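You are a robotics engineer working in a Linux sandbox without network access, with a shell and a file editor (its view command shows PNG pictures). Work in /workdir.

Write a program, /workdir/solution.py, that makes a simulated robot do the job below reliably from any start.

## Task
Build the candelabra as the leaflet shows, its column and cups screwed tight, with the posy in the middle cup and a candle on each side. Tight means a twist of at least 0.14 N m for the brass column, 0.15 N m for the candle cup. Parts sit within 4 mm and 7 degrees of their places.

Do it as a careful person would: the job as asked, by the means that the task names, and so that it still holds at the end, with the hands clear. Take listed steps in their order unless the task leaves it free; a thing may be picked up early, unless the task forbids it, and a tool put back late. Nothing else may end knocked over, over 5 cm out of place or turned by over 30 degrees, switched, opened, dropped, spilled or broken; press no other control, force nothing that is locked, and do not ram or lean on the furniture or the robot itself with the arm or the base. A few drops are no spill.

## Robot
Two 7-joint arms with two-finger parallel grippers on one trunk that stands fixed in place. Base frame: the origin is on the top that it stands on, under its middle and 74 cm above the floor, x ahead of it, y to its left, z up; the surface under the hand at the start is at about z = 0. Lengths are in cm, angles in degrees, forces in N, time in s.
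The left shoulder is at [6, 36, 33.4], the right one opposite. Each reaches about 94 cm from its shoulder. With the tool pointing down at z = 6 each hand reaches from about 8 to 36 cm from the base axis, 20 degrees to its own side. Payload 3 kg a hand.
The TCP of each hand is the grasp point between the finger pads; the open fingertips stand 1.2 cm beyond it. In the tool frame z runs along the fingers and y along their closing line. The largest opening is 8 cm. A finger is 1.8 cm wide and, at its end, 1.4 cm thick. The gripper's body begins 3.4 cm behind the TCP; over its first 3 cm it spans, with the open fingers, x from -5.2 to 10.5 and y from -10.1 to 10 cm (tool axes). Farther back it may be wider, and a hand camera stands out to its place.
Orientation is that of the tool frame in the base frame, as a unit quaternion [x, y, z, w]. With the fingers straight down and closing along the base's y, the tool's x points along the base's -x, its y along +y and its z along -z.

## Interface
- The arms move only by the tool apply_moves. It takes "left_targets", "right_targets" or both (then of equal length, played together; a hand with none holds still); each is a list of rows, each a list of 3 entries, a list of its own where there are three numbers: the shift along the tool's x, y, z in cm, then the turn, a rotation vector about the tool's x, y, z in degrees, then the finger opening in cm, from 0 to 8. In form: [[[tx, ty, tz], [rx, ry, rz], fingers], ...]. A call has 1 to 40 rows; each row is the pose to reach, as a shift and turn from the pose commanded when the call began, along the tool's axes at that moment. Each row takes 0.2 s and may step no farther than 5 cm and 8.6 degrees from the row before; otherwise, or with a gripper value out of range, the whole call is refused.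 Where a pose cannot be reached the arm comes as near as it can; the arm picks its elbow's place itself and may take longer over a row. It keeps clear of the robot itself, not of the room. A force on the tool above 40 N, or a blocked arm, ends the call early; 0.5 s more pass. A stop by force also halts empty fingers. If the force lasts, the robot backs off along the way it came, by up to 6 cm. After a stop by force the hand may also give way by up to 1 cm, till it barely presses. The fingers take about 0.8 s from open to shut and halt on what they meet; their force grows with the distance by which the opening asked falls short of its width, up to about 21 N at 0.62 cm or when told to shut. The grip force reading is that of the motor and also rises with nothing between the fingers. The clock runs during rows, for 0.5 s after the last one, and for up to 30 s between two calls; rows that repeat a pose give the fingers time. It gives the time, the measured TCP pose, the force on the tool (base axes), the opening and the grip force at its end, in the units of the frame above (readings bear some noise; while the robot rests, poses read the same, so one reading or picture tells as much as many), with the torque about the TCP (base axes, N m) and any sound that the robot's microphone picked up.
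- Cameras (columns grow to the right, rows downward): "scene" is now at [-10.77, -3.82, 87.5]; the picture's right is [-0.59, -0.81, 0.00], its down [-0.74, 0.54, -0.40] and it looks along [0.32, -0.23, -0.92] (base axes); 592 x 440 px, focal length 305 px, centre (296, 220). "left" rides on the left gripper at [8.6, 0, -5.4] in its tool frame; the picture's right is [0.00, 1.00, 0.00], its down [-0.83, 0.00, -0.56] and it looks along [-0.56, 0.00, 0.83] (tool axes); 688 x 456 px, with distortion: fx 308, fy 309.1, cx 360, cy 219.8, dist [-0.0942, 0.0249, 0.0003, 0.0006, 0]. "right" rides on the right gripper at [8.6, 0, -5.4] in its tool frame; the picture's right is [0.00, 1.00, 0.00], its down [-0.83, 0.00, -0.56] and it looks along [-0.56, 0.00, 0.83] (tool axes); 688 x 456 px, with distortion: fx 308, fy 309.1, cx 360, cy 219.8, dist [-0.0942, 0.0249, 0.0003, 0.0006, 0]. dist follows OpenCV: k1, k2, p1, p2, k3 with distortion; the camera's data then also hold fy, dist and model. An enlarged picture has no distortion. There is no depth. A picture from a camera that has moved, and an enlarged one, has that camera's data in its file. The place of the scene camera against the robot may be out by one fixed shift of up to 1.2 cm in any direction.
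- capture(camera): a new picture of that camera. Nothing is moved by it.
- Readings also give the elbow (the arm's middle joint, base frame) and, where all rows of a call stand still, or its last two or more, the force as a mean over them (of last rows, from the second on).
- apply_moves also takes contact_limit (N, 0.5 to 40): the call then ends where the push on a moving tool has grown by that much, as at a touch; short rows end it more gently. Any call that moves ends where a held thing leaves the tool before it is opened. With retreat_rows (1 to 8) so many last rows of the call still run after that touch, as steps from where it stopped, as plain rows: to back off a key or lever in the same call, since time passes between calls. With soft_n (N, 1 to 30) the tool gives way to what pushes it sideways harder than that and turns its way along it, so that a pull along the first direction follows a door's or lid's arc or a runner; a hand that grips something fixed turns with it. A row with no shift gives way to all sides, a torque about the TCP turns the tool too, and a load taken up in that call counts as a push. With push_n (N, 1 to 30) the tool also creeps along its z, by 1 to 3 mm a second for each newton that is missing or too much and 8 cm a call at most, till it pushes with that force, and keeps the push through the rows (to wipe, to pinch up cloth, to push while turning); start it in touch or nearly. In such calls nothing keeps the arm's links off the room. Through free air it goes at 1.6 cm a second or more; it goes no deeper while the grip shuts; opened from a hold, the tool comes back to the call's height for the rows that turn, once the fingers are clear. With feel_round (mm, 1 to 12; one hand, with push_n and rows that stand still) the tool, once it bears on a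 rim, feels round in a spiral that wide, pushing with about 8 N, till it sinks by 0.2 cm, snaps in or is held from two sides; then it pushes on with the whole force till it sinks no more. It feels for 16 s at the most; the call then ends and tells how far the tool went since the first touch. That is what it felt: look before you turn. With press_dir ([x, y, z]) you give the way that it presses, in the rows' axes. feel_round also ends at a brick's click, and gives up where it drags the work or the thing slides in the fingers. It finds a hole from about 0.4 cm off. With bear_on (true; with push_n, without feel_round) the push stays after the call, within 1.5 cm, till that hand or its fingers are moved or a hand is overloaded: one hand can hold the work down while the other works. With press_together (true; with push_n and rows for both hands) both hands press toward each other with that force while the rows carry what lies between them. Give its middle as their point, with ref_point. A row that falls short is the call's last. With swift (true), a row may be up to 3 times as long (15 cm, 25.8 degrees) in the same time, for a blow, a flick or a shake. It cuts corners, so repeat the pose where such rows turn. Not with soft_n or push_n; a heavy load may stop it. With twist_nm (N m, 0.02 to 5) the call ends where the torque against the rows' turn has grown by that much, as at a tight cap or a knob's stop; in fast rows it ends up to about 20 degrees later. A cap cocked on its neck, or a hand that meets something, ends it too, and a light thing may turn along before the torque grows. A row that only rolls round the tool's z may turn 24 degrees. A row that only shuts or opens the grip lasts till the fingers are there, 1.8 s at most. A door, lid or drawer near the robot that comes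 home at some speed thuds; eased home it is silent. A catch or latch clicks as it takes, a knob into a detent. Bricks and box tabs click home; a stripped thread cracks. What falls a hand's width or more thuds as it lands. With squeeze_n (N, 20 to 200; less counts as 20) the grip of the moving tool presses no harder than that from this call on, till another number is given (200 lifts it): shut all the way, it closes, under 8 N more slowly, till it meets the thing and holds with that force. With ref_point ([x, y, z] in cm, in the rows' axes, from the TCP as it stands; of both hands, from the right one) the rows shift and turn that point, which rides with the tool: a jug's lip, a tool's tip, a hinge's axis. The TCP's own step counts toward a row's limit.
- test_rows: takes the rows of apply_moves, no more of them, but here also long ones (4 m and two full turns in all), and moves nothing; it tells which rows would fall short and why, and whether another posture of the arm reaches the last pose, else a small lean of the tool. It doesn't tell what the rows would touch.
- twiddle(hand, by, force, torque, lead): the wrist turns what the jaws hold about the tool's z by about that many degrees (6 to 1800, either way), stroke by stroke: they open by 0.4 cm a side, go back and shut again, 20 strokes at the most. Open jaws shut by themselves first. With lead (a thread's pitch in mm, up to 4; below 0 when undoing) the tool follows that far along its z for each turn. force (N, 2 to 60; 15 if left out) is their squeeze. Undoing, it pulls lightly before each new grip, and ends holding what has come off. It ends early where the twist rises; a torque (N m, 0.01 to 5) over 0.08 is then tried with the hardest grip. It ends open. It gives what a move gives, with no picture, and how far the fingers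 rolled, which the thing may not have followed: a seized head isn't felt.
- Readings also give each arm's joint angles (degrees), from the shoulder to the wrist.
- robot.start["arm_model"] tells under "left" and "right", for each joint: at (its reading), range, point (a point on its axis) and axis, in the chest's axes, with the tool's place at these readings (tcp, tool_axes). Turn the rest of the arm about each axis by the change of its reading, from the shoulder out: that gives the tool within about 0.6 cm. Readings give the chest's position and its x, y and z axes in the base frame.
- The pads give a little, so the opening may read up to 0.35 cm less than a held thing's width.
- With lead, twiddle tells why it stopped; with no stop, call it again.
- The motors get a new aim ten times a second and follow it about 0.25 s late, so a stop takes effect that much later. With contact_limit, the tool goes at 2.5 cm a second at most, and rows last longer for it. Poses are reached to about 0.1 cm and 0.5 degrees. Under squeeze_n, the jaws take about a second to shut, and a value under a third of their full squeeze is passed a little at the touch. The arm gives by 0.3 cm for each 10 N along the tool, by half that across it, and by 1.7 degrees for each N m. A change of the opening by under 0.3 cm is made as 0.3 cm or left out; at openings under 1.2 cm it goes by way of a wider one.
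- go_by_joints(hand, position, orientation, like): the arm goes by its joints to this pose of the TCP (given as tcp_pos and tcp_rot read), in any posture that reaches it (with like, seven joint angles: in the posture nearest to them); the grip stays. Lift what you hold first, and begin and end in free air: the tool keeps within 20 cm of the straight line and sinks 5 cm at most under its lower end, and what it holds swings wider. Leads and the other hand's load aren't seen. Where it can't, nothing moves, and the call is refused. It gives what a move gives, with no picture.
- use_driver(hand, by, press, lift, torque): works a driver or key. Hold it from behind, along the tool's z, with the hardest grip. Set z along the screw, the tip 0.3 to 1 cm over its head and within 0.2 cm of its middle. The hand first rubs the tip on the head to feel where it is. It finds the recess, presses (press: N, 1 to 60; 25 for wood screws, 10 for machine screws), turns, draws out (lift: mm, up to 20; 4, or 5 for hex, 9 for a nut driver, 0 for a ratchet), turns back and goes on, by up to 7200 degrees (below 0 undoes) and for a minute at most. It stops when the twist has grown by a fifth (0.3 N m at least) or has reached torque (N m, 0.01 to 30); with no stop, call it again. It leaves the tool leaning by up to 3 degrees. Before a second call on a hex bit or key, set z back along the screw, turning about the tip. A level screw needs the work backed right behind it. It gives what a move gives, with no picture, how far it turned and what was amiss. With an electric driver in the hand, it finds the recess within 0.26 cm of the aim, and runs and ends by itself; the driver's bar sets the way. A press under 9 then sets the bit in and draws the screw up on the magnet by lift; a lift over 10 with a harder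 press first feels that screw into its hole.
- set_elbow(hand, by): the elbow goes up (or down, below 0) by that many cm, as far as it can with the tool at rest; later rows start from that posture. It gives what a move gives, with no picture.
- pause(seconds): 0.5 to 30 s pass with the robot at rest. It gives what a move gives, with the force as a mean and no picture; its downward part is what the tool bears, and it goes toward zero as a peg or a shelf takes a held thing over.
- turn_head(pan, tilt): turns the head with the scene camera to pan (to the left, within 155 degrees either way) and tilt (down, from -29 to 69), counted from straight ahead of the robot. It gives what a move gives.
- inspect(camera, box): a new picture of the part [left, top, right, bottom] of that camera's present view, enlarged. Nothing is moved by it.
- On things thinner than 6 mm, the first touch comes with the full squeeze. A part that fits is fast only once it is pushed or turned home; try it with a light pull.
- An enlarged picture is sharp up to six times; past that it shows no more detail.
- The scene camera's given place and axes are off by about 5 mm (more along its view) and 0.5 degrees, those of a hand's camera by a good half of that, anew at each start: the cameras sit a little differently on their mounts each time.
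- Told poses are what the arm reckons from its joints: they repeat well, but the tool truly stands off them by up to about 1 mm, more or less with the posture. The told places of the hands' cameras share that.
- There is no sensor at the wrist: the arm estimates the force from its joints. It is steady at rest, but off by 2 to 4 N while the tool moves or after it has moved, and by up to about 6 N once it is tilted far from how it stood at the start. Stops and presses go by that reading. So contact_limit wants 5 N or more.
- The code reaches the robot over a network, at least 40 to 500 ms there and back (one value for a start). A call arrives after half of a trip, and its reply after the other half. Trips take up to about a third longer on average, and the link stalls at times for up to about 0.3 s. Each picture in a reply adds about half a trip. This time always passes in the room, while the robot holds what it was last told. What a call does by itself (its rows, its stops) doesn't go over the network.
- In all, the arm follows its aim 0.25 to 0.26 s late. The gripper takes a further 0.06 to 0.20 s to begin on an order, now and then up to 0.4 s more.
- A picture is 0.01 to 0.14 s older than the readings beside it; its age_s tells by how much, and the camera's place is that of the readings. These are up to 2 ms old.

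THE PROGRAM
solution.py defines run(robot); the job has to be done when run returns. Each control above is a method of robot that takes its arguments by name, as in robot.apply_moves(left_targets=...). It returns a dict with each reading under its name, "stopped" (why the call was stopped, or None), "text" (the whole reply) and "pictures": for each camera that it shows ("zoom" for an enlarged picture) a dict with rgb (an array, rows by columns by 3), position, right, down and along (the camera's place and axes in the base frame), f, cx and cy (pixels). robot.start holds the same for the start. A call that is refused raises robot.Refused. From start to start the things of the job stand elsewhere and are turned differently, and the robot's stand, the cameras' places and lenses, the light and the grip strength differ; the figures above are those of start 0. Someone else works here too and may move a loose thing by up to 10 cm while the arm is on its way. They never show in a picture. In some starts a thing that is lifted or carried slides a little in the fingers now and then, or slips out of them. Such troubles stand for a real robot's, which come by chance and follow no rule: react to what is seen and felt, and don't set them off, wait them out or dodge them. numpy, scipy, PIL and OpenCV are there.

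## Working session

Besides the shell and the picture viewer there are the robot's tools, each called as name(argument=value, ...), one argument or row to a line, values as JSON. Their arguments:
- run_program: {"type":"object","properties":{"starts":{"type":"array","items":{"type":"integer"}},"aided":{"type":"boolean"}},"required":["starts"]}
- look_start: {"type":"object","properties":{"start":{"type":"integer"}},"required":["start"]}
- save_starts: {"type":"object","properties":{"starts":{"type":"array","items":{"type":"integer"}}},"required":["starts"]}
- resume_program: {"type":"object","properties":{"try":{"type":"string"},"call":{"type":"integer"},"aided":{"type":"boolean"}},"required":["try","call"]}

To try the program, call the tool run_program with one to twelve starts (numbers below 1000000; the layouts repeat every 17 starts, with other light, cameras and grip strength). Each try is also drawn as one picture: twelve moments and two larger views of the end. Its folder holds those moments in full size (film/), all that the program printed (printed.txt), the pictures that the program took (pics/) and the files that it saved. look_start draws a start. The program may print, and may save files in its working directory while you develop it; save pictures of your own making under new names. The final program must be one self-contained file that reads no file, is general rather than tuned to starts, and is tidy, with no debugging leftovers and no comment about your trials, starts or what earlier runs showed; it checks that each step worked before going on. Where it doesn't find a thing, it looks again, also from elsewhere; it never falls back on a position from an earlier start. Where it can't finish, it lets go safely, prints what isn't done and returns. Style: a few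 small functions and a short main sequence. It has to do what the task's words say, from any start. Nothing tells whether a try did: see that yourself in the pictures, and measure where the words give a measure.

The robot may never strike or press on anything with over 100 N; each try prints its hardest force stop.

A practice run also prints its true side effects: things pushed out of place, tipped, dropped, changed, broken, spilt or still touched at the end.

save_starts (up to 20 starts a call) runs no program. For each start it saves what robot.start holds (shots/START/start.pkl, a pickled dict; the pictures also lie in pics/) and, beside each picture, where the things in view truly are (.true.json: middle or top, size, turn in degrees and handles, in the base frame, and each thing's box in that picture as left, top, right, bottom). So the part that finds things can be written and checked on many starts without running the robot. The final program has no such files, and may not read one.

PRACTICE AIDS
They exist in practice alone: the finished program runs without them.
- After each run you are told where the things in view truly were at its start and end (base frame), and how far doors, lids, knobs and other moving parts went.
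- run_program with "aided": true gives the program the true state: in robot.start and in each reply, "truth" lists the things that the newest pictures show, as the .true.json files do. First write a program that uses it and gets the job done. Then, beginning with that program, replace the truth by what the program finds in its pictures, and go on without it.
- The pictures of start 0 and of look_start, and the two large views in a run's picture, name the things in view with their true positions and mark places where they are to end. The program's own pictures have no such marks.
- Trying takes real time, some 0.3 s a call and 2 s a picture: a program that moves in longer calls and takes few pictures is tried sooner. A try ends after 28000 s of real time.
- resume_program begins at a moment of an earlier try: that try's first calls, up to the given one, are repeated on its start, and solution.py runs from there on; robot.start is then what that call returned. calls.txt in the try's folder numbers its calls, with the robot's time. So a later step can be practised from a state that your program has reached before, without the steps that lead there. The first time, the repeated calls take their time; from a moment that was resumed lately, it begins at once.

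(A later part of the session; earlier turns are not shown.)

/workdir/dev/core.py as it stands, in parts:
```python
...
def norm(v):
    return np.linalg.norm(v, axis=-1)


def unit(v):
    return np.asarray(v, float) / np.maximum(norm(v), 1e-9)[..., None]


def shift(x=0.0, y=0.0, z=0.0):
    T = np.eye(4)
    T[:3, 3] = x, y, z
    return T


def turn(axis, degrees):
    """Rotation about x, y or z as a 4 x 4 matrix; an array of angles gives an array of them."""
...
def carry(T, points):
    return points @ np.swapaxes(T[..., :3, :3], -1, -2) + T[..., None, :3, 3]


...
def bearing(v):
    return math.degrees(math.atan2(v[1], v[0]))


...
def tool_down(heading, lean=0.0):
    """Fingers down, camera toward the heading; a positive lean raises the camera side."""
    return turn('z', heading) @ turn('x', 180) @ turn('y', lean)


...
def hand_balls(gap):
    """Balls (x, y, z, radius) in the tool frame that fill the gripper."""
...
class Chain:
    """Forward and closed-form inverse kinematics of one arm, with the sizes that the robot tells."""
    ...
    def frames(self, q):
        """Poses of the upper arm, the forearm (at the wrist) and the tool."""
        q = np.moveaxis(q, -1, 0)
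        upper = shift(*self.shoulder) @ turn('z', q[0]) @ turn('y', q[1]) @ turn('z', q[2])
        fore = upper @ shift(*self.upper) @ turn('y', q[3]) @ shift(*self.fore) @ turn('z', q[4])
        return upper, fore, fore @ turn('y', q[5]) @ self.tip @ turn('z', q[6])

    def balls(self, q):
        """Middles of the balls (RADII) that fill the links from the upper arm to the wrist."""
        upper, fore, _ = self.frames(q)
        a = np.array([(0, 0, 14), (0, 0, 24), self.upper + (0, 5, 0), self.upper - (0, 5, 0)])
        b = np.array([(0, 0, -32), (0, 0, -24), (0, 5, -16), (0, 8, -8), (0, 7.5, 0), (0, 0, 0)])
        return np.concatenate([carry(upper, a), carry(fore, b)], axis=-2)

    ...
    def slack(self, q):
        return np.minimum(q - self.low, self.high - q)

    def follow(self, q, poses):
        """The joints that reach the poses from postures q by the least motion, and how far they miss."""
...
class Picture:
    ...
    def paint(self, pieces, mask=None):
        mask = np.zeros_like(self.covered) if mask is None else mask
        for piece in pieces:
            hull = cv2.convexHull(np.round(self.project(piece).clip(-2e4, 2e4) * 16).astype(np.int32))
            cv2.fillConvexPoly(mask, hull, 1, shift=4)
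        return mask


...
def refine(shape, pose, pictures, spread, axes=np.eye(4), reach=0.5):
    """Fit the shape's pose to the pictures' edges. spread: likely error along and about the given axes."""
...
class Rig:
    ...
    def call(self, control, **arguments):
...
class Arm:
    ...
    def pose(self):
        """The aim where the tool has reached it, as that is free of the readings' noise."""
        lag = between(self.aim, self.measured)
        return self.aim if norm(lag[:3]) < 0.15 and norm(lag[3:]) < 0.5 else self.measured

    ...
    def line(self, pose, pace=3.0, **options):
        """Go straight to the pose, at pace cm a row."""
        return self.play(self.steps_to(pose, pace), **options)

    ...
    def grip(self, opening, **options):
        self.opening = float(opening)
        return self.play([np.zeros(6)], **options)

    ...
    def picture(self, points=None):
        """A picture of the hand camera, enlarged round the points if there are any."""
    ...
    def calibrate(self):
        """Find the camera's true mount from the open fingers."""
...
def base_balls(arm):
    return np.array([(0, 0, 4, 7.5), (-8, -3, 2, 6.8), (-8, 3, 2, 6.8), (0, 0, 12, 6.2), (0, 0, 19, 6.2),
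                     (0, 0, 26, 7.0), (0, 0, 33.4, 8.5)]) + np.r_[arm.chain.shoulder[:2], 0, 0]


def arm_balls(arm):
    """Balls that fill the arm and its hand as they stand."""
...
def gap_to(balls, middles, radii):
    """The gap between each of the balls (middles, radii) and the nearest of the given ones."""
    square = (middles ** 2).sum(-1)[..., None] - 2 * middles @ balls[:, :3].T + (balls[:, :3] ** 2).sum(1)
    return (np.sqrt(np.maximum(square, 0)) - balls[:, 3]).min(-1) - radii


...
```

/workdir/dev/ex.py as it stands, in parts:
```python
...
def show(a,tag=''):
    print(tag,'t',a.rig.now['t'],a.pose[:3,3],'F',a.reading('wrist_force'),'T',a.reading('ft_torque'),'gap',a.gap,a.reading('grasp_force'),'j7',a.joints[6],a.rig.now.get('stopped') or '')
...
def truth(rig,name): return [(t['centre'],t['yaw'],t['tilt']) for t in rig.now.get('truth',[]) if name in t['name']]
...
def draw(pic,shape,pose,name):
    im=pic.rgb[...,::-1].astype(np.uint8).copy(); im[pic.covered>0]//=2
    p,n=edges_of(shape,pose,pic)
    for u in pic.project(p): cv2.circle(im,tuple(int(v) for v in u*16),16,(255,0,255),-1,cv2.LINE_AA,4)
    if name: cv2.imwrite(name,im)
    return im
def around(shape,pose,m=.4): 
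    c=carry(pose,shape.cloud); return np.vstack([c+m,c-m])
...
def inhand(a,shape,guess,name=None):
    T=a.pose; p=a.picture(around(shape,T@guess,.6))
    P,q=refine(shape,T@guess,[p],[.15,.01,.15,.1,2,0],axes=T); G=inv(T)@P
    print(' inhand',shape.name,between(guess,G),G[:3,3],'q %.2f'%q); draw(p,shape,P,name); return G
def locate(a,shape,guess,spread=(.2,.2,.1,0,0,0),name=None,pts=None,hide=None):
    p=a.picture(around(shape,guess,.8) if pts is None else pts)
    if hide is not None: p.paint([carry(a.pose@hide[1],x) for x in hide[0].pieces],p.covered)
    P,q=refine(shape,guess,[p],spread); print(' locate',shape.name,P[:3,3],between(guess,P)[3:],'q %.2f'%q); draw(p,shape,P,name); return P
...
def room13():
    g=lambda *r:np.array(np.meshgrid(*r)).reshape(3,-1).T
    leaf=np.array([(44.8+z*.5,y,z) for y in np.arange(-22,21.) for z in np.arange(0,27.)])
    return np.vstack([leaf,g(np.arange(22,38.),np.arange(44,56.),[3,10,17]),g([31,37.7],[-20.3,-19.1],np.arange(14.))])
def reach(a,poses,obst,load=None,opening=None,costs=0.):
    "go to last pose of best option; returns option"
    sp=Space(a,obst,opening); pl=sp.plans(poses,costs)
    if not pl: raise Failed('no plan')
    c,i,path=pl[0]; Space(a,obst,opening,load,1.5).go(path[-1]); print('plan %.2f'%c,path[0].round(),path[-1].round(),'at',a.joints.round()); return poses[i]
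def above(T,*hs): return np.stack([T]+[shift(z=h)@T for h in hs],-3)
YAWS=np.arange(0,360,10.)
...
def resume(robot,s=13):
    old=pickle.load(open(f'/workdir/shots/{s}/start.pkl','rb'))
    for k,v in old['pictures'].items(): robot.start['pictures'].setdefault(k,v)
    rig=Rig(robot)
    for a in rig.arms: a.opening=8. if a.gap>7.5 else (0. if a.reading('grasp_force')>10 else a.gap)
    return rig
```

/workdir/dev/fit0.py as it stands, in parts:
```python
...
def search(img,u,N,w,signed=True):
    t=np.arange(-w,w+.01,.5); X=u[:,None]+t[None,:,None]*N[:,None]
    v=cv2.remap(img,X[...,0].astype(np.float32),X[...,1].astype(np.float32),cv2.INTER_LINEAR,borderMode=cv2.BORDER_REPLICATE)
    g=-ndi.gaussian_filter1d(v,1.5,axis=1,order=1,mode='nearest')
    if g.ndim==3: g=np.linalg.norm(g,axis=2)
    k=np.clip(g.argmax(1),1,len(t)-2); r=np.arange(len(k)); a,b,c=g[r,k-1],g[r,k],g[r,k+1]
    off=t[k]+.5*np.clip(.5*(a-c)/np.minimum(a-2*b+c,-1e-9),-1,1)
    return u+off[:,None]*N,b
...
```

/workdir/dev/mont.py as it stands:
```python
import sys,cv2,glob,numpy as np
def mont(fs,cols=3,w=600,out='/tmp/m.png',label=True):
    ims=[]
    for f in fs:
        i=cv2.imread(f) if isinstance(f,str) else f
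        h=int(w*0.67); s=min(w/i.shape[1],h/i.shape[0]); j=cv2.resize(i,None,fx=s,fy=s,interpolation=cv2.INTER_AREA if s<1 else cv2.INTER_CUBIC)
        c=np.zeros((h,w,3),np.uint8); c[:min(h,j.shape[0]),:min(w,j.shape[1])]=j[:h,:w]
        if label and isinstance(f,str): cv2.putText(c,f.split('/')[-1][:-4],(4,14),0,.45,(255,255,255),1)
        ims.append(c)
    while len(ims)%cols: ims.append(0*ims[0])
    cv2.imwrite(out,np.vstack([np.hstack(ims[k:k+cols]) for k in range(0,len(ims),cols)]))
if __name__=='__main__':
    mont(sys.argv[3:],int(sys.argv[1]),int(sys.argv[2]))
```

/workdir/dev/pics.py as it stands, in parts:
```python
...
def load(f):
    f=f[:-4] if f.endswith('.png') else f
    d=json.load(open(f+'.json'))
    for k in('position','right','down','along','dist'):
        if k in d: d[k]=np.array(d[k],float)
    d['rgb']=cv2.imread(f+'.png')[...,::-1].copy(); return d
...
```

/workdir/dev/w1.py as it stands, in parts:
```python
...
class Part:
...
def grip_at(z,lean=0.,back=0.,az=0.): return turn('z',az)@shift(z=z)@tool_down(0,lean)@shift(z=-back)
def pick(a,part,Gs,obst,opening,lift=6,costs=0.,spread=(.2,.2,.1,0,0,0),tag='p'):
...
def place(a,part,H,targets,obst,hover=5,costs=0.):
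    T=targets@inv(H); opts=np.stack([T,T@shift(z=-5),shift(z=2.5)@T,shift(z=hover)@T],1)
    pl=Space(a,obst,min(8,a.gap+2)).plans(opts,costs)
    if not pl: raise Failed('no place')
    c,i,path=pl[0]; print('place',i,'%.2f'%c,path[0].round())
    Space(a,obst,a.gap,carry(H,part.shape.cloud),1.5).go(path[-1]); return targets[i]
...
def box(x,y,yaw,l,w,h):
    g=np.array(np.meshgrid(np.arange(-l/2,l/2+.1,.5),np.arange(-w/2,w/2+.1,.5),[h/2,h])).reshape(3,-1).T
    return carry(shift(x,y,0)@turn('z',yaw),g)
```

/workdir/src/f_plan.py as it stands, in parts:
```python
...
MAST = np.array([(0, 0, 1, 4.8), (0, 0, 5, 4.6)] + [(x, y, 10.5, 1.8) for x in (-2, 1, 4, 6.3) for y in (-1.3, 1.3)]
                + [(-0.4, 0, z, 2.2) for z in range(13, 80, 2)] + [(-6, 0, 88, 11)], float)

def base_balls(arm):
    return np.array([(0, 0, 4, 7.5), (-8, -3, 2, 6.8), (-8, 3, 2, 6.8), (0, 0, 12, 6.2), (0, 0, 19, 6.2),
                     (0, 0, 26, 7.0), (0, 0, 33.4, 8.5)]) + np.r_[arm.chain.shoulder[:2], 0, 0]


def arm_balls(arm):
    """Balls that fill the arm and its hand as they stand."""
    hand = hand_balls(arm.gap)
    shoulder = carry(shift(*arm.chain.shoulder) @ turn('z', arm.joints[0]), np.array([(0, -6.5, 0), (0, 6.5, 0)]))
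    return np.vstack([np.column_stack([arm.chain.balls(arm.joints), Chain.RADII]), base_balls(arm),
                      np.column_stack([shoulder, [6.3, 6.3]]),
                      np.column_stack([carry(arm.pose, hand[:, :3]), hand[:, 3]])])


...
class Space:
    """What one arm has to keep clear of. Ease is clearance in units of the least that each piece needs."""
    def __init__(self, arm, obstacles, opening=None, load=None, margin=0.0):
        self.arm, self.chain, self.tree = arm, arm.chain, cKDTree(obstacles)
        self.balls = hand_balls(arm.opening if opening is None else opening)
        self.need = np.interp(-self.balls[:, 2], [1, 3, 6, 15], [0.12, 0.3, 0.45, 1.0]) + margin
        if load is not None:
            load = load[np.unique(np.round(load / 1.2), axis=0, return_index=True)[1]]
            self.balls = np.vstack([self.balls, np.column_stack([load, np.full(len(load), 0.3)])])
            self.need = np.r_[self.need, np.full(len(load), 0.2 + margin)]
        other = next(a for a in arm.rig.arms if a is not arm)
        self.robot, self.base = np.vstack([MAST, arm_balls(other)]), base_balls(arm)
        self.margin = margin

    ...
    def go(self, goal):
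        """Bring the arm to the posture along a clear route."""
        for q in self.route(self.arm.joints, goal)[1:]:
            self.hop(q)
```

```bash
cd /workdir && cp runs/022_start13/probe.pkl dev/probe.pkl; cat > /tmp/t.py <<'EOF'
from w1 import *
import re
class R: start=pickle.load(open('shots/13/start.pkl','rb'))
rig=Rig(R); L,a=rig.arms
log=pickle.load(open('dev/probe.pkl','rb'))
hb=hand_balls(4.5)
for own,poses,text,q,aim,ql in log:
    m=re.search(r'\(row (\d+): (.*?); short by ([\d.]+) cm and ([\d.]+)',text)
    if not m: print(own,'free'); continue
    k=int(m.group(1))-1
    rig.now['left_joint angles']=ql*L.chain.sign; L.aim=L.chain.frames(ql)[2]
    B=base_balls(a) if own else arm_balls(L)[10:19]
    T=poses[k].copy(); d=unit(poses[0,:3,3]-poses[1,:3,3]); T[:3,3]+=d*float(m.group(3))
    mid=carry(T,hb[:,:3]); G=norm(mid[:,None]-B[None,:,:3])-hb[:,3,None]-B[None,:,3]
    i,j=np.unravel_index(G.argmin(),G.shape)
    Q=q[None]
    for P in [shift(z=h)@poses[0] for h in np.linspace(aim[2,3]-poses[0,2,3],0,8)]+list(poses[:k+1]): Q,_=a.chain.follow(Q,P[None])
    gl=gap_to(B,a.chain.balls(Q)[0],Chain.RADII)+99*own*(np.arange(10)<5)
    print(int(own),k,m.group(2)[-22:],m.group(3),m.group(4),'gap %.1f'%G.min(),hb[i,:3].round(),'b',j,(mid[i]-(a if own else L).chain.shoulder*[1,1,0]).round(),'link %.1f #%d'%(gl.min(),gl.argmin()),'sl %.0f'%a.chain.slack(Q).min())
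EOF
./py /tmp/t.py
```

```text
0 18  meet the robot's body 0.5 0.0 gap 4.5 [ 0. -8. -6.] b 3 [  1. -13.  14.] link 14.5 #9 sl 50
0 16  meet the robot's body 0.4 0.0 gap 3.8 [ 0. -8. -6.] b 3 [  3. -12.  14.] link 15.1 #9 sl 47
0 14  meet the robot's body 0.4 0.0 gap 3.5 [ 9.  1. -7.] b 0 [  6. -11.   8.] link 17.8 #9 sl 25
0 16  meet the robot's body 0.5 0.0 gap 4.1 [ 0.  8. -6.] b 3 [12. -4. 14.] link 7.2 #8 sl 54
0 15  meet the robot's body 0.4 0.0 gap 3.3 [ 0.  8. -6.] b 0 [  7. -11.   7.] link 14.4 #8 sl 54
0 17  meet the robot's body 0.5 0.0 gap 4.3 [ 0.  8. -6.] b 3 [11. -7. 13.] link 6.0 #8 sl 44
0 25 uld meet the other arm 0.5 0.0 gap -0.3 [ 0.  8. -8.] b 5 [ 6. -7. 24.] link 10.8 #9 sl 15
0 27  meet the robot's body 0.4 0.0 gap 3.0 [  0.   0. -24.] b 7 [ 17. -10.  32.] link 8.0 #8 sl 51
0 18 uld meet the other arm 0.6 0.0 gap 2.9 [  0.   0. -20.] b 7 [17. -9. 36.] link 7.2 #8 sl 44
0 24  meet the robot's body 0.7 0.0 gap 0.8 [  0.   0. -24.] b 7 [12. -8. 26.] link 7.6 #8 sl 51
0 25  meet the robot's body 0.6 0.0 gap 4.1 [ 0.  8. -6.] b 3 [12.  2. 13.] link 3.2 #8 sl 14
0 24  meet the robot's body 0.6 0.0 gap 1.6 [  0.   0. -24.] b 7 [16. -5. 26.] link 7.3 #8 sl 34
0 0 uld meet the other arm 18.4 0.0 gap 21.3 [  0.   0. -24.] b 7 [ 29. -21.  21.] link 8.7 #8 sl 44
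0 13  meet the robot's body 0.7 0.0 gap 3.7 [ 0.  8. -8.] b 0 [  0. -13.   8.] link 6.7 #8 sl 43
0 16 uld meet the other arm 0.6 0.0 gap 1.1 [  0.   0. -24.] b 7 [ 11. -12.  32.] link 9.5 #8 sl 62
0 16  meet the robot's body 0.4 0.0 gap 3.2 [ 0.  8. -6.] b 0 [  2. -12.   7.] link 16.8 #9 sl 32
0 25  meet the robot's body 0.4 0.0 gap 3.0 [-4.  1. -5.] b 0 [  7. -10.   7.] link 12.2 #9 sl 56
0 21 uld meet the other arm 0.6 0.0 gap 1.5 [ 0.  8. -8.] b 5 [10. -5. 24.] link 6.7 #8 sl 65
0 18  meet the robot's body 0.7 0.0 gap 3.5 [ 0. -8. -6.] b 0 [11. -6.  7.] link 8.4 #8 sl 52
0 23 uld meet the other arm 0.7 0.0 gap 0.3 [ 0.  8. -6.] b 4 [ 2. -8. 20.] link 5.8 #8 sl 59
0 14  meet the robot's body 0.3 0.0 gap 4.4 [ 9. -1. -7.] b 3 [11. -5. 15.] link 5.7 #8 sl 4
0 25 uld meet the other arm 0.7 0.0 gap 0.5 [ 0.  8. -8.] b 5 [ 9. -5. 24.] link 9.3 #8 sl 27
0 16  meet the robot's body 0.4 0.0 gap 2.9 [  0.   0. -24.] b 7 [20. -6. 32.] link 5.6 #8 sl 46
0 22 uld meet the other arm 0.8 0.0 gap 0.6 [ 0.  8. -8.] b 5 [ 8. -6. 24.] link 8.5 #8 sl 64
0 24 uld meet the other arm 0.6 0.0 gap -0.8 [ 9.  1. -7.] b 5 [ 5. -6. 23.] link 10.3 #9 sl 8
0 25  meet the robot's body 0.4 0.0 gap 2.8 [ 0.  8. -6.] b 0 [  1. -12.   7.] link 12.2 #9 sl 51
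0 15  meet the robot's body 0.7 0.0 gap 3.6 [ 0.  8. -6.] b 0 [12. -5.  7.] link 2.6 #8 sl 23
0 18  meet the robot's body 0.3 0.0 gap 4.8 [  0.   0. -24.] b 5 [  6. -16.  26.] link 13.6 #9 sl 52
0 26 uld meet the other arm 0.6 0.0 gap 0.6 [  0.   0. -24.] b 7 [15. -4. 26.] link 5.3 #8 sl 36
0 30  meet the robot's body 0.8 0.0 gap 4.6 [-4. -1. -5.] b 3 [ 8. -9. 15.] link 8.4 #8 sl 53
0 22 uld meet the other arm 0.4 0.0 gap 0.5 [ 0. -8. -8.] b 5 [ -1. -10.  24.] link 10.7 #9 sl 55
0 15  meet the robot's body 0.4 0.0 gap 3.3 [ 0.  8. -6.] b 0 [  8. -10.   7.] link 14.0 #8 sl 57
0 11  meet the robot's body 0.4 0.0 gap -0.2 [  0.   0. -24.] b 5 [ 7. -9. 23.] link 8.3 #9 sl 11
0 18  meet the robot's body 0.5 0.0 gap 3.5 [ 0.  8. -6.] b 0 [11. -7.  7.] link 15.7 #8 sl 43
0 14  meet the robot's body 0.8 0.0 gap 4.0 [ 0.  8. -6.] b 0 [13. -3.  7.] link 15.0 #9 sl 30
0 25 uld meet the other arm 0.6 0.0 gap 0.6 [ 0.  8. -8.] b 5 [ -0. -10.  24.] link 10.8 #9 sl 55
0 16  meet the robot's body 0.4 0.0 gap 2.9 [ 0.  8. -6.] b 0 [10. -7.  6.] link 18.7 #9 sl 33
0 18  meet the robot's body 0.4 0.0 gap 3.5 [ 0.  8. -6.] b 0 [11. -8.  7.] link 15.7 #8 sl 42
0 16  meet the robot's body 0.4 0.0 gap 3.4 [ 0. -8. -6.] b 0 [ 9. -9.  7.] link 12.6 #8 sl 51
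0 26 uld meet the other arm 0.8 0.0 gap 2.4 [ 0. -8. -6.] b 4 [10. -4. 21.] link 6.2 #8 sl 56
0 12  meet the robot's body 0.4 0.0 gap 4.0 [ 0.  8. -8.] b 0 [12. -6.  8.] link 2.2 #8 sl 17
0 21 uld meet the other arm 0.3 0.0 gap 0.4 [ 0.  8. -8.] b 5 [ 9. -5. 24.] link 10.3 #9 sl 53
0 17  meet the robot's body 0.6 0.0 gap 4.0 [ 9. -1. -7.] b 4 [  5. -11.  16.] link 17.1 #9 sl 38
0 18  meet the robot's body 0.7 0.0 gap 3.3 [ 0.  8. -6.] b 0 [  6. -11.   6.] link 9.5 #8 sl 52
0 16  meet the robot's body 0.5 0.0 gap 3.2 [ 0. -8. -6.] b 0 [12. -2.  7.] link 8.3 #8 sl 46
0 14  meet the robot's body 0.4 0.0 gap 4.4 [ 9.  1. -7.] b 3 [  7. -10.  15.] link 15.1 #9 sl 7
1 17  meet the robot's body 0.7 0.0 gap 2.2 [ 0.  8. -6.] b 0 [  5. -10.   7.] link 8.5 #9 sl 2
1 15  meet the robot's body 0.5 0.0 gap 0.8 [ 9. -1. -7.] b 2 [-14.   9.   7.] link -0.0 #8 sl 0
1 25  meet the robot's body 0.8 0.0 gap 0.5 [ 0. -8. -6.] b 1 [-11. -12.   5.] link 13.5 #9 sl 12
1 0  meet the robot's body 15.2 0.0 gap 21.3 [ 9. -1. -7.] b 1 [-10. -33.   8.] link 5.4 #7 sl 0
1 32  meet the robot's body 0.6 0.0 gap 2.5 [ 0. -3.  0.] b 0 [ 7. -8.  1.] link 10.4 #9 sl 7
1 32  meet the robot's body 0.6 0.0 gap -0.4 [ 9.  1. -7.] b 5 [ 2.  9. 26.] link 1.2 #7 sl 0
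1 0  meet the robot's body 19.7 0.0 gap 22.3 [  0.   0. -24.] b 5 [ 28. -18.  20.] link 8.0 #7 sl 8
1 0  meet the robot's body 18.0 0.0 gap 27.0 [ 9. -1. -7.] b 0 [ 14. -34.   7.] link 6.1 #7 sl 12
1 30  meet the robot's body 0.6 0.0 gap 3.3 [ 9. -1. -7.] b 3 [12. -1. 12.] link 9.5 #9 sl 5
1 6  meet the robot's body 0.6 0.0 gap 5.6 [  0.   0. -24.] b 6 [17. -8. 37.] link 10.3 #7 sl 6
1 30  meet the robot's body 0.7 0.0 gap 3.2 [ 9. -1. -7.] b 3 [11. -4. 12.] link 5.9 #7 sl 4
1 0 (1 is at the shoulder) 8.0 0.0 gap 14.3 [  0.   0. -24.] b 5 [ 10. -24.  24.] link 7.3 #9 sl 0
1 13  meet the robot's body 0.5 0.0 gap -1.2 [  0.   0. -24.] b 5 [  2. -10.  22.] link 7.1 #9 sl 0
1 16  meet the robot's body 0.7 0.0 gap 3.0 [ 0.  8. -6.] b 0 [ 5. 12.  7.] link 8.9 #9 sl 3
1 18  meet the robot's body 0.8 0.0 gap 2.8 [ 0.  8. -6.] b 0 [12. -3.  7.] link 5.9 #9 sl 0
1 0  meet the robot's body 23.1 0.0 gap 34.1 [  0.   0. -24.] b 6 [-1. 47. 26.] link -1.5 #7 sl 0
1 19  meet the robot's body 0.4 0.0 gap 1.7 [ 0.  8. -6.] b 0 [  5. -10.   5.] link 3.3 #8 sl 5
```

```bash
cd /workdir && python3 - <<'EOF'
s=open('src/f_plan.py').read()
i=s.index('def base_balls'); j=s.index('def arm_balls')
s=s[:i]+'''def base_balls(arm):
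    """Balls that fill the arm's base, with the berth that the robot keeps from it."""
    return np.array([(0, 0, 2, 10.2), (0, 0, 6, 10.2), (0, 0, 11, 9.9), (-8, -3, 2, 8.0), (-8, 3, 2, 8.0),
                     (0, 0, 19, 7.0), (0, 0, 26, 7.2), (0, 0, 33.4, 9.0)]) + np.r_[arm.chain.shoulder[:2], 0, 0]


'''+s[j:]
s=s.replace("[6.3, 6.3]","[8.0, 8.0]").replace("self.robot, self.base = np.vstack([MAST, arm_balls(other)]), base_balls(arm)","self.robot, self.base = np.vstack([MAST, arm_balls(other)]), base_balls(arm) - (0, 0, 0, 0.7)")
open('src/f_plan.py','w').write(s)
EOF
./build
cat > solution.py <<'EOF'
import sys; sys.path.insert(0,'/workdir/dev')
from w1 import *
def run(robot):
    rig=resume(robot); L,a=rig.arms
    F=shift(24.75,-2.2,0); C=F@shift(z=2.6); B=C@shift(z=7-PEG)@turn('z',160)
    O=np.vstack([room13(),carry(F,FOOT.cloud),carry(C,COLUMN.cloud),carry(B,BRANCH.cloud),box(35.1,2.7,-95,10,5,3),box(28.7,29.5,0,21,14,.8)]+[carry(shift(x,y,0),CUP.cloud) for x,y in ((7.3,22.2),(34.8,16.7),(39.8,21.9))])
    Space(L,O,margin=1).go(np.array([90,-20,0,120,0,60,0.]))
    a.grip(8); reach(a,above(shift(25,10,30)@tool_down(YAWS)),O); a.calibrate()
    for k,(x,s) in enumerate(zip((35.7,28.7,21.7),STUDS)):
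        D=Part(DISH,shift(x,32.5,1.6)); others=[carry(shift(xx,32.5,1.6),DISH.cloud) for xx in (35.7,28.7,21.7)[k+1:]]
        try: H=pick(a,D,[grip_at(1.,0,0,az) for az in YAWS],np.vstack([O]+others),7,6,tag=f'd{k}')
        except Failed: H=pick(a,D,[grip_at(1.,l,0,az) for az in YAWS for l in (-15,15,25)],np.vstack([O]+others),7,6,tag=f'd{k}')
        Q=place(a,D,H,B@shift(s,0,SEAT_Z)@turn('z',YAWS),O,hover=5)
        H=inhand(a,DISH,H,f'd{k}_in.png')
        p=a.picture(around(BRANCH,B)); p2=a.picture(carry(B@shift(s,0,SEAT_Z),np.array([(-2,-2,-1),(2,2,1),(2,-2,0),(-2,2,0)])))
        for x_ in (p,p2): x_.paint([carry(a.pose@H,x) for x in DISH.pieces],x_.covered)
        B,q=refine(BRANCH,B,[p,p2],(.15,.15,.1,.2,.2,1.5)); draw(p,BRANCH,B,f'd{k}_b.png'); draw(p2,BRANCH,B,f'd{k}_c.png'); print('B',B[:3,3],bearing(B[:3,0]),B[:3,2],q,truth(rig,'branch')[:1])
        Q[:3,3]=(B@shift(s,0,SEAT_Z))[:3,3]; T=Q@inv(H); a.line(shift(z=1.2)@T); a.line(shift(z=-.3)@T,contact_limit=6); show(a,'in'); print((a.pose@H)[:3,3],Q[:3,3])
        a.grip(7); a.line(a.aim@shift(z=-5)); a.picture(); print(truth(rig,'dish'))
EOF
```

```text
(no output)
```

resume_program(
  try="020_start13",
  call=102,
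  aided=true,
)

```text
start 13: the program ran to its end; ended at 271 s after 65 calls; force stops 0; side effects: none; picture: runs/023_start13/film.png
truly, at the start (base frame, cm): candelabra foot middle [24.8, -2.1, 1.7], turned -92.0 degrees; candelabra branch middle [41.5, 0.9, 1.3], turned -91.0 degrees; drip dish middle [21.7, 32.5, 2.2], turned 90.0 degrees; drip dish middle [28.7, 32.5, 2.2], turned 90.0 degrees; drip dish middle [35.7, 32.5, 2.2], turned 90.0 degrees; short dinner candle middle [31.0, -20.3, 7.1], turned 100.0 degrees; short dinner candle middle [37.7, -19.1, 7.1], turned 100.0 degrees; taped posy middle [6.0, -17.1, 1.9], turned -154.0 degrees; brass column middle [23.7, 13.7, 1.4], turned 107.0 degrees; candle cup middle [7.3, 22.2, 1.7], turned 167.0 degrees; candle cup middle [34.8, 16.7, 1.7], turned -98.0 degrees; candle cup middle [39.8, 21.9, 1.7], turned 30.0 degrees; white rose middle [31.8, 46.0, 8.9], turned 90.0 degrees; red ranunculus middle [35.4, 52.0, 8.7], turned 90.0 degrees; candelabra leaflet middle [54.4, -1.2, 13.3], turned -91.0 degrees; purple rose middle [28.3, 52.0, 8.9], turned 90.0 degrees
truly, at the end (base frame, cm): candelabra foot middle [24.7, -2.2, 1.7], turned -95.0 degrees; candelabra branch middle [24.8, -2.2, 11.0], turned 160.0 degrees; drip dish middle [16.5, 0.6, 14.1], turned 149.0 degrees; drip dish middle [33.0, -5.1, 14.1], turned 43.0 degrees; drip dish middle [35.5, 32.4, 2.2], turned 102.0 degrees; taped posy middle [6.0, -17.1, 1.9], turned -154.0 degrees; brass column middle [24.7, -2.2, 6.1], turned 70.0 degrees; candle cup middle [7.3, 22.2, 1.7], turned 167.0 degrees; candle cup middle [34.8, 16.7, 1.7], turned -98.0 degrees; candle cup middle [39.8, 21.9, 1.7], turned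 30.0 degrees; candle holder block middle [31.0, -20.3, 1.5], turned -80.0 degrees; parts board middle [28.7, 29.5, 0.8], turned -90.0 degrees; candelabra leaflet middle [54.4, -1.2, 13.3], turned -91.0 degrees
 [0. 0. 0.] q 0.95
shut t 219.1 [35.72 32.46  2.61] F [-0.8  0.7 -1. ] T [-0.13 -0.06 -0.07] gap 5.01 36.6 j7 -154.0 
lift t 221.2 [35.75 32.48  8.67] F [ 1.   2.1 -1.3] T [-0.1   0.15 -0.07] gap 1.62 0.1 j7 -154.1 stopped in row 7 (right hand): the held thing left the tool; the commanded pose is now the measured one
place 16 2.24 [  55.   -6.    6.  159.    1.   27. -130.]
 inhand dish [ 0.16  0.19 -0.27  0.28 -0.23 -0.  ] [ 0.24 -0.    1.27] q 0.19
B [24.73 -2.19  7.48] 159.23994396599176 [0. 0. 1.] 0.8673740053050398 [([24.7, -2.2, 11.0], 160.0, 0)]
in t 227.9 [24.52 -2.16 15.7 ] F [-0.3 -0.4 -1.5] T [0.08 0.07 0.05] gap 0.0 26.7 j7 -130.3 stopped in row 1 (right hand): the force on the tool changed by as much as was asked; the commanded pose now lies on the row's line, as far along as the tool got
[24.76 -2.12 14.43] [24.74 -2.19 13.58]
[([21.7, 32.5, 2.2], 90.0, 0), ([28.7, 32.5, 2.2], 90.0, 0), ([35.5, 32.4, 2.2], 102.0, 0)]
pick dish right 4 3.66 [  47.   61.   32.   79.  -37.   51. -130.]
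 locate dish [28.78 32.47  1.6 ] [0. 0. 0.] q 0.93
shut t 240.6 [28.78 32.47  2.6 ] F [-0.3  0.5 -0.9] T [ 0.05  0.02 -0.04] gap 5.01 37.2 j7 -130.3 
lift t 242.4 [28.78 32.47  8.6 ] F [ 0.8  1.8 -1.9] T [-0.15  0.16 -0.05] gap 5.01 37.1 j7 -130.9 
place 16 2.13 [  56.   -3.   -7.  155.   -1.   28. -130.]
 inhand dish [-0.12 -0.1   0.04  0.14 -0.17 -0.  ] [-0.15  0.    0.96] q 0.80
B [24.77 -2.14  7.45] 159.355070382235 [-0.  0.  1.] 0.7602862254025045 [([24.7, -2.2, 11.0], 160.0, 0)]
in t 248.8 [33.15 -5.23 14.22] F [-0.1 -0.1  0.5] T [ 0.05  0.01 -0.07] gap 4.98 35.1 j7 -130.2 
[33.   -5.23 13.26] [33.   -5.23 13.56]
[([21.7, 32.5, 2.2], 90.0, 0), ([33.1, -5.2, 13.8], 43.0, 2), ([35.5, 32.4, 2.2], 102.0, 0)]
pick dish right 93 3.80 [ 52.  54.  26.  95. -15.  29. -50.]
 locate dish [21.65 32.53  1.63] [0. 0. 0.] q 0.76
shut t 260.2 [21.65 32.53  2.63] F [ 0.4  0.9 -0.2] T [-0.23  0.1   0.04] gap 5.01 36.8 j7 -49.5 
lift t 261.9 [21.65 32.53  8.63] F [ 0.   1.2 -0.8] T [-0.09  0.02 -0.06] gap 5.01 36.8 j7 -49.3 
place 26 2.19 [-28.  36.  90. 152. -35.  44. -95.]
 inhand dish [ 0.   -0.01  0.01 -0.21 -0.15  0.01] [0.27 0.   0.96] q 0.71
B [24.71 -2.24  7.6 ] 160.76877755060542 [0. 0. 1.] 0.5777777777777777 [([24.8, -2.2, 11.0], 160.0, 2)]
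in t 268.8 [16.4   0.67 14.39] F [-0.2  2.1  0.5] T [-0.22  0.    0.05] gap 5.01 37.0 j7 -94.2 
[16.4   0.66 13.4 ] [16.4   0.66 13.7 ]
[([16.5, 0.6, 14.1], 149.0, 0), ([33.0, -5.1, 14.1], 43.0, 0), ([35.5, 32.4, 2.2], 102.0, 0)]
```

```bash
cd /workdir && R=runs/023_start13; python3 dev/mont.py 3 520 $R/d0_loc.png $R/d1_in.png $R/d1_b.png $R/d1_c.png $R/d2_in.png $R/d2_b.png $R/d2_c.png  $(ls $R/pics/*right.png | tail -2)
```

```text
(no output)
```

View /tmp/m.png

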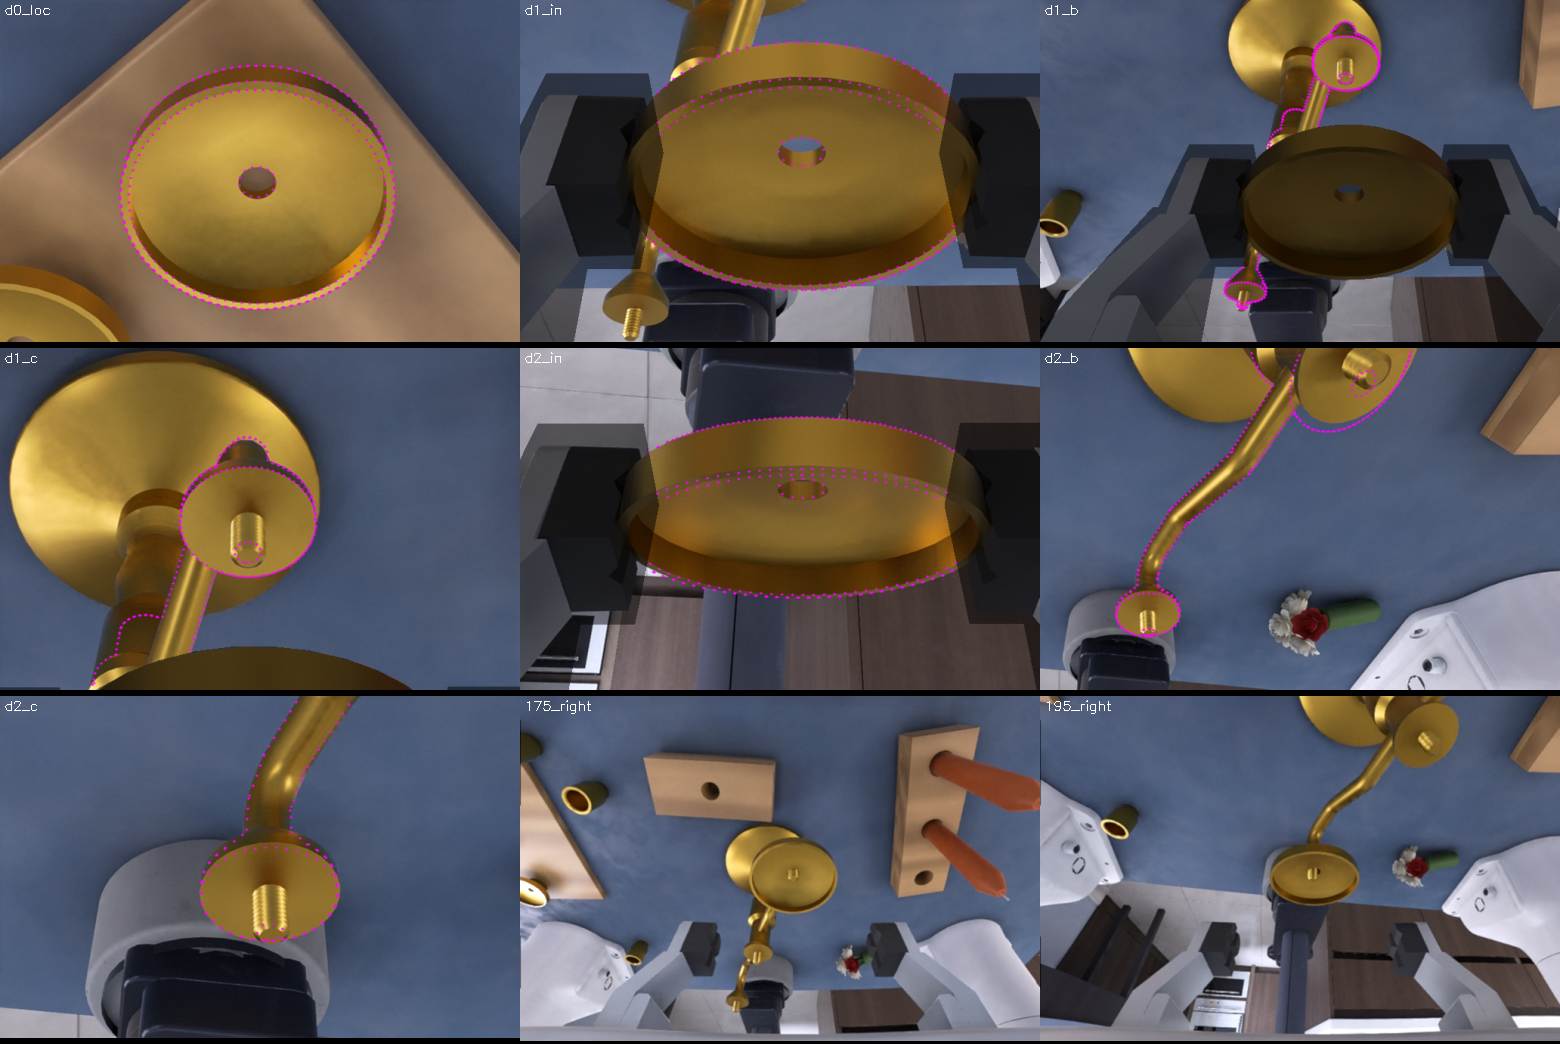

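```bash
cd /workdir && tail -1 runs/023_start13/calls.txt
cat > solution.py <<'EOF'
import sys; sys.path.insert(0,'/workdir/dev')
from w1 import *
def run(robot):
    rig=resume(robot); L,a=rig.arms
    F=shift(24.75,-2.2,0); C=F@shift(z=2.6); B=C@shift(z=7-PEG)@turn('z',160.5)
    O=np.vstack([room13(),carry(F,FOOT.cloud),carry(C,COLUMN.cloud),carry(B,BRANCH.cloud),box(35.1,2.7,-95,10,5,3),box(28.7,29.5,0,21,14,.8)]+[carry(B@shift(s,0,SEAT_Z),DISH.cloud) for s in STUDS[1:]])
    cups=[Part(CUP,shift(x,y,0)) for x,y in ((34.8,16.7),(39.8,21.9))]
    a.grip(8); reach(a,above(shift(25,10,30)@tool_down(YAWS)),O); a.calibrate()
    D=Part(DISH,shift(35.5,32.4,1.6)); O2=np.vstack([O]+[c.cloud for c in cups])
    H=pick(a,D,[grip_at(1.,0,0,az) for az in YAWS],O2,7,6,tag='d')
    Q=place(a,D,H,B@shift(0,0,SEAT_Z)@turn('z',YAWS),O,hover=5); H=inhand(a,DISH,H)
    T=Q@inv(H); a.line(shift(z=1.2)@T); a.line(T,contact_limit=6); show(a,'in'); a.grip(7); a.line(a.aim@shift(z=-5))
    O=np.vstack([O,carry(B@shift(0,0,SEAT_Z),DISH.cloud)])
    for k,s in enumerate((-ARM_X,0)):
        H=pick(a,cups[k],[grip_at(2.5,0,0,az) for az in YAWS],np.vstack([O]+[c.cloud for c in cups[k+1:]]),5,6,tag=f'u{k}')
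        Q=place(a,cups[k],H,B@shift(s,0,SEAT_Z+.25)@turn('z',YAWS),O,hover=5,costs=0)
        H=inhand(a,CUP,H,f'u{k}_in.png')
        P=locate(a,DISH,B@shift(s,0,SEAT_Z),(.2,.2,.15,1,1,0),name=f'u{k}_d.png',hide=(CUP,H))
        Q[:3,3]=(P@shift(z=.25))[:3,3]; T=Q@inv(H); a.line(shift(z=1.2)@T); a.picture(around(CUP,a.pose@H,1.)); print(truth(rig,'cup'),truth(rig,'dish'))
        a.line(T,contact_limit=5); show(a,'in'); print((a.pose@H)[:3,3],Q[:3,3]);a.picture(around(CUP,a.pose@H,1.)); print(truth(rig,'cup'),truth(rig,'branch')[:1])
        for n in range(3):
            r=rig.call('twiddle',hand='right',by=500,force=10,torque=.22,lead=1.0); a.aim=a.measured; a.opening=a.gap; show(a,'tw'); print(r['text'].split('\n')[-3:])
            a.picture(); print(truth(rig,'cup'),truth(rig,'branch')[:1])
            if r['stopped']: break
        a.line(a.aim@shift(z=-5)); O=np.vstack([O,carry(Q,CUP.cloud)])
EOF
```

```text
167 271.0 s capture
```

resume_program(
  try="023_start13",
  call=167,
  aided=true,
)

```text
start 13: the program ran to its end; ended at 438 s after 62 calls; force stops 0; side effects: cb board is still touched; picture: runs/024_start13/film.png
truly, at the start (base frame, cm): candelabra foot middle [24.8, -2.1, 1.7], turned -92.0 degrees; candelabra branch middle [41.5, 0.9, 1.3], turned -91.0 degrees; drip dish middle [21.7, 32.5, 2.2], turned 90.0 degrees; drip dish middle [28.7, 32.5, 2.2], turned 90.0 degrees; drip dish middle [35.7, 32.5, 2.2], turned 90.0 degrees; short dinner candle middle [31.0, -20.3, 7.1], turned 100.0 degrees; short dinner candle middle [37.7, -19.1, 7.1], turned 100.0 degrees; taped posy middle [6.0, -17.1, 1.9], turned -154.0 degrees; brass column middle [23.7, 13.7, 1.4], turned 107.0 degrees; candle cup middle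 [7.3, 22.2, 1.7], turned 167.0 degrees; candle cup middle [34.8, 16.7, 1.7], turned -98.0 degrees; candle cup middle [39.8, 21.9, 1.7], turned 30.0 degrees; white rose middle [31.8, 46.0, 8.9], turned 90.0 degrees; red ranunculus middle [35.4, 52.0, 8.7], turned 90.0 degrees; candelabra leaflet middle [54.4, -1.2, 13.3], turned -91.0 degrees; purple rose middle [28.3, 52.0, 8.9], turned 90.0 degrees
truly, at the end (base frame, cm): candelabra foot middle [24.8, -2.2, 1.7], turned -95.0 degrees; candelabra branch middle [24.8, -2.2, 11.0], turned 119.0 degrees; drip dish middle [10.9, -11.9, 0.6], turned -38.0 degrees; drip dish middle [29.1, -9.8, 14.0], turned 8.0 degrees; drip dish middle [18.0, 4.9, 0.6], turned 34.0 degrees; short dinner candle middle [31.0, -20.3, 7.1], turned 100.0 degrees; short dinner candle middle [37.7, -19.1, 7.1], turned 100.0 degrees; taped posy middle [6.0, -17.1, 1.9], turned -154.0 degrees; brass column middle [24.8, -2.2, 6.1], turned 69.0 degrees; candle cup middle [7.3, 22.2, 1.7], turned 167.0 degrees; candle cup middle [30.0, 13.4, 1.7], turned -103.0 degrees; candle cup middle [24.8, -2.2, 15.6], turned -26.0 degrees; parts board middle [14.5, 1.3, 3.3], turned -101.0 degrees; branch holder middle [35.1, 2.7, 1.5], turned -95.0 degrees; candle holder block middle [31.0, -20.3, 1.5], turned -80.0 degrees; candelabra leaflet middle [54.4, -1.2, 13.3], turned -91.0 degrees
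9.4 
[32.94 -5.25 13.82] [32.94 -5.25 13.82]
[([7.3, 22.2, 1.7], 167.0, 0), ([30.0, 13.4, 1.7], -103.0, 0), ([39.8, 21.9, 1.7], 30.0, 0)] [([24.8, -2.2, 11.0], -119.0, 0)]
tw t 310.7 [32.95 -5.41 16.06] F [-1.3 -0.6 -0.8] T [ 0.1  -0.03  0.1 ] gap 0.0 29.0 j7 -49.4 the jaws are shut, and hold nothing
['fingers rolled: 0.0', 'strokes: 0', 'stopped: the jaws are shut, and hold nothing']
[([7.3, 22.2, 1.7], 167.0, 0), ([30.0, 13.4, 1.7], -103.0, 0), ([39.8, 21.9, 1.7], 30.0, 0)] [([24.8, -2.2, 11.0], -119.0, 0)]
pick cup right 29 2.57 [ 59.  47.   0.  97.  -0.  37. -50.]
 locate cup [39.84 21.86  0.05] [0. 0. 0.] q 0.99
shut t 320.8 [39.84 21.86  2.55] F [ 0.6  1.1 -1. ] T [-0.19  0.15 -0.1 ] gap 2.83 37.2 j7 -50.3 
lift t 322.8 [39.84 21.86  8.55] F [-0.4  0.9 -2.3] T [-0.12  0.09  0.05] gap 2.83 36.9 j7 -50.0 
place 20 2.17 [ 59.  -9.   2. 158.   1.  31. -50.]
 inhand cup [-0.    0.01 -0.02 -0.19 -0.08 -0.  ] [-0.01 -0.    2.52] q 0.97
 locate dish [24.66 -2.22 13.64] [-0.07 -0.14  0.  ] q 0.11
[([7.3, 22.2, 1.7], 167.0, 0), ([30.0, 13.4, 1.7], -103.0, 0), ([24.7, -2.3, 16.8], 31.0, 0)] [([10.9, -11.9, 0.6], -38.0, 0), ([29.1, 5.3, 14.0], 129.0, 0), ([18.0, 4.9, 0.6], 34.0, 180)]
in t 328.8 [24.69 -2.27 16.74] F [-0.7  0.7  1.1] T [-0.02  0.07 -0.01] gap 2.83 36.8 j7 -50.7 stopped in row 1 (right hand): the force on the tool changed by as much as was asked; the commanded pose now lies on the row's line, as far along as the tool got
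[24.68 -2.25 14.22] [24.66 -2.22 13.89]
[([7.3, 22.2, 1.7], 167.0, 0), ([30.0, 13.4, 1.7], -103.0, 0), ([24.7, -2.2, 15.9], 31.0, 0)] [([24.7, -2.2, 11.0], -120.0, 0)]
tw t 359.1 [24.72 -2.29 16.73] F [-0.3 -0.3 -2.1] T [0.01 0.03 0.03] gap 4.42 0.1 j7 76.0 
['head pan, tilt: [11.7, 70.8]', 'fingers rolled: 500.0', 'strokes: 4']
[([7.3, 22.2, 1.7], 167.0, 0), ([30.0, 13.4, 1.7], -103.0, 0), ([24.8, -2.3, 15.8], -108.0, 0)] [([24.8, -2.3, 11.0], 52.0, 0)]
tw t 397.8 [24.86 -2.26 16.57] F [-1.8  0.8 -2.6] T [-0.05 -0.22 -0.04] gap 4.42 0.0 j7 39.4 
['head pan, tilt: [11.7, 70.8]', 'fingers rolled: 500.0', 'strokes: 4']
[([7.3, 22.2, 1.7], 167.0, 0), ([30.0, 13.4, 1.7], -103.0, 0), ([24.8, -2.2, 15.7], 113.0, 0)] [([24.8, -2.2, 11.0], -18.0, 0)]
tw t 436.6 [24.78 -2.31 16.62] F [ 0.5  0.7 -1.4] T [-0.05  0.16  0.04] gap 4.4 0.1 j7 1.4 
['head pan, tilt: [11.7, 70.8]', 'fingers rolled: 500.0', 'strokes: 5']
[([7.3, 22.2, 1.7], 167.0, 0), ([30.0, 13.4, 1.7], -103.0, 0), ([24.8, -2.2, 15.6], -26.0, 0)] [([24.8, -2.2, 11.0], 119.0, 0)]
```

```bash
cd /workdir && head -22 runs/024_start13/printed.txt | cut -c1-250; ls runs/024_start13/film; sed -n 168,200p runs/024_start13/calls.txt | tr '\n' ';'
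```

```text
plan 1.48 [-29.  34. 104. 129. -37.  66. -95.] [-29.  34. 104. 129. -37.  66. -95.] at [-28.  35. 103. 128. -37.  66. -95.]
pick dish right 32 3.29 [ 56.  61.  15.  72. -18.  50. -65.]
 locate dish [35.51 32.2   1.56] [0. 0. 0.] q 0.01
shut t 282.9 [35.51 32.2   2.56] F [ 0.2  0.3 -0.1] T [-0.1   0.08  0.04] gap 2.44 36.8 j7 -65.0 
lift t 284.9 [35.51 32.2   8.56] F [ 0.1  1.8 -1.3] T [-0.06 -0.02 -0.08] gap 2.46 37.6 j7 -65.4 
place 18 2.15 [ 58.  -6.   3. 159.   1.  27. -60.]
 inhand dish [ 0.12 -0.1  -0.25 -2.18 -2.6  -0.  ] [ 0.15 -0.    1.25] q 0.13
in t 291.0 [24.82 -2.09 16.86] F [ 0.2  1.2 -2.3] T [-0.05 -0.04 -0.09] gap 2.49 36.7 j7 -65.8 stopped in row 1 (right hand): the force on the tool changed by as much as was asked; the commanded pose now lies on the row's line, as far along as the to
pick cup right 29 2.15 [ 63.  38.  -2. 114.   2.  28. -50.]
 locate cup [34.8 16.7  0. ] [0. 0. 0.] q 0.00
shut t 301.2 [34.8 16.7  2.5] F [-1.3  0.8 -0.2] T [-0.07 -0.11 -0.01] gap 0.0 29.2 j7 -47.7 
lift t 303.2 [34.8 16.7  8.5] F [ 0.6  0.9 -1.6] T [-0.08  0.16 -0.12] gap 0.0 28.8 j7 -48.3 
place 19 1.95 [ 62.  -5. -13. 154.  -2.  31. -50.]
 inhand cup [-0.05  0.15  0.26  0.71  0.26 -0.  ] [-0.16 -0.    2.24] q 0.26
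 locate dish [32.94 -5.25 13.57] [-0.04 -0.01  0.  ] q 0.02
[([7.3, 22.2, 1.7], 167.0, 0), ([30.0, 13.4, 1.7], -103.0, 0), ([39.8, 21.9, 1.7], 30.0, 0)] [([10.9, -11.9, 0.6], -38.0, 0), ([29.1, 5.3, 14.0], 129.0, 0), ([18.0, 4.9, 0.6], 34.0, 180)]
in t 308.5 [32.96 -5.37 16.06] F [-1.3 -0.8 -0.9] T [ 0.12 -0.05  0.11] gap 0.0 28.3 j7 -49.4 
[32.94 -5.25 13.82] [32.94 -5.25 13.82]
[([7.3, 22.2, 1.7], 167.0, 0), ([30.0, 13.4, 1.7], -103.0, 0), ([39.8, 21.9, 1.7], 30.0, 0)] [([24.8, -2.2, 11.0], -119.0, 0)]
tw t 310.7 [32.95 -5.41 16.06] F [-1.3 -0.6 -0.8] T [ 0.1  -0.03  0.1 ] gap 0.0 29.0 j7 -49.4 the jaws are shut, and hold nothing
['fingers rolled: 0.0', 'strokes: 0', 'stopped: the jaws are shut, and hold nothing']
[([7.3, 22.2, 1.7], 167.0, 0), ([30.0, 13.4, 1.7], -103.0, 0), ([39.8, 21.9, 1.7], 30.0, 0)] [([24.8, -2.2, 11.0], -119.0, 0)]
00_199s.png
01_209s.png
02_221s.png
03_246s.png
04_260s.png
05_276s.png
06_291s.png
07_307s.png
08_324s.png
09_398s.png
10_437s.png
11_438s.png
168 271.9 s apply_moves;169 273.4 s go_by_joints;170 273.4 s capture;171 273.6 s inspect;172 273.7 s inspect;173 276.1 s go_by_joints;174 278.1 s go_by_joints;175 278.9 s apply_moves;176 278.9 s inspect;177 280.0 s apply_moves;178 281.8 s apply_moves;179 282.9 s apply_moves;180 284.9 s apply_moves;181 287.0 s go_by_joints;182 288.9 s go_by_joints;183 289.0 s inspect;184 290.0 s apply_moves;185 291.0 s apply_moves;186 292.2 s apply_moves;187 293.1 s apply_moves;188 294.8 s go_by_joints;189 296.2 s go_by_joints;190 297.2 s apply_moves;191 297.2 s inspect;192 298.3 s apply_moves;193 300.0 s apply_moves;194 301.2 s apply_moves;195 303.2 s apply_moves;196 304.7 s go_by_joints;197 306.1 s go_by_joints;198 306.1 s inspect;199 306.3 s inspect;200 307.4 s apply_moves;
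```

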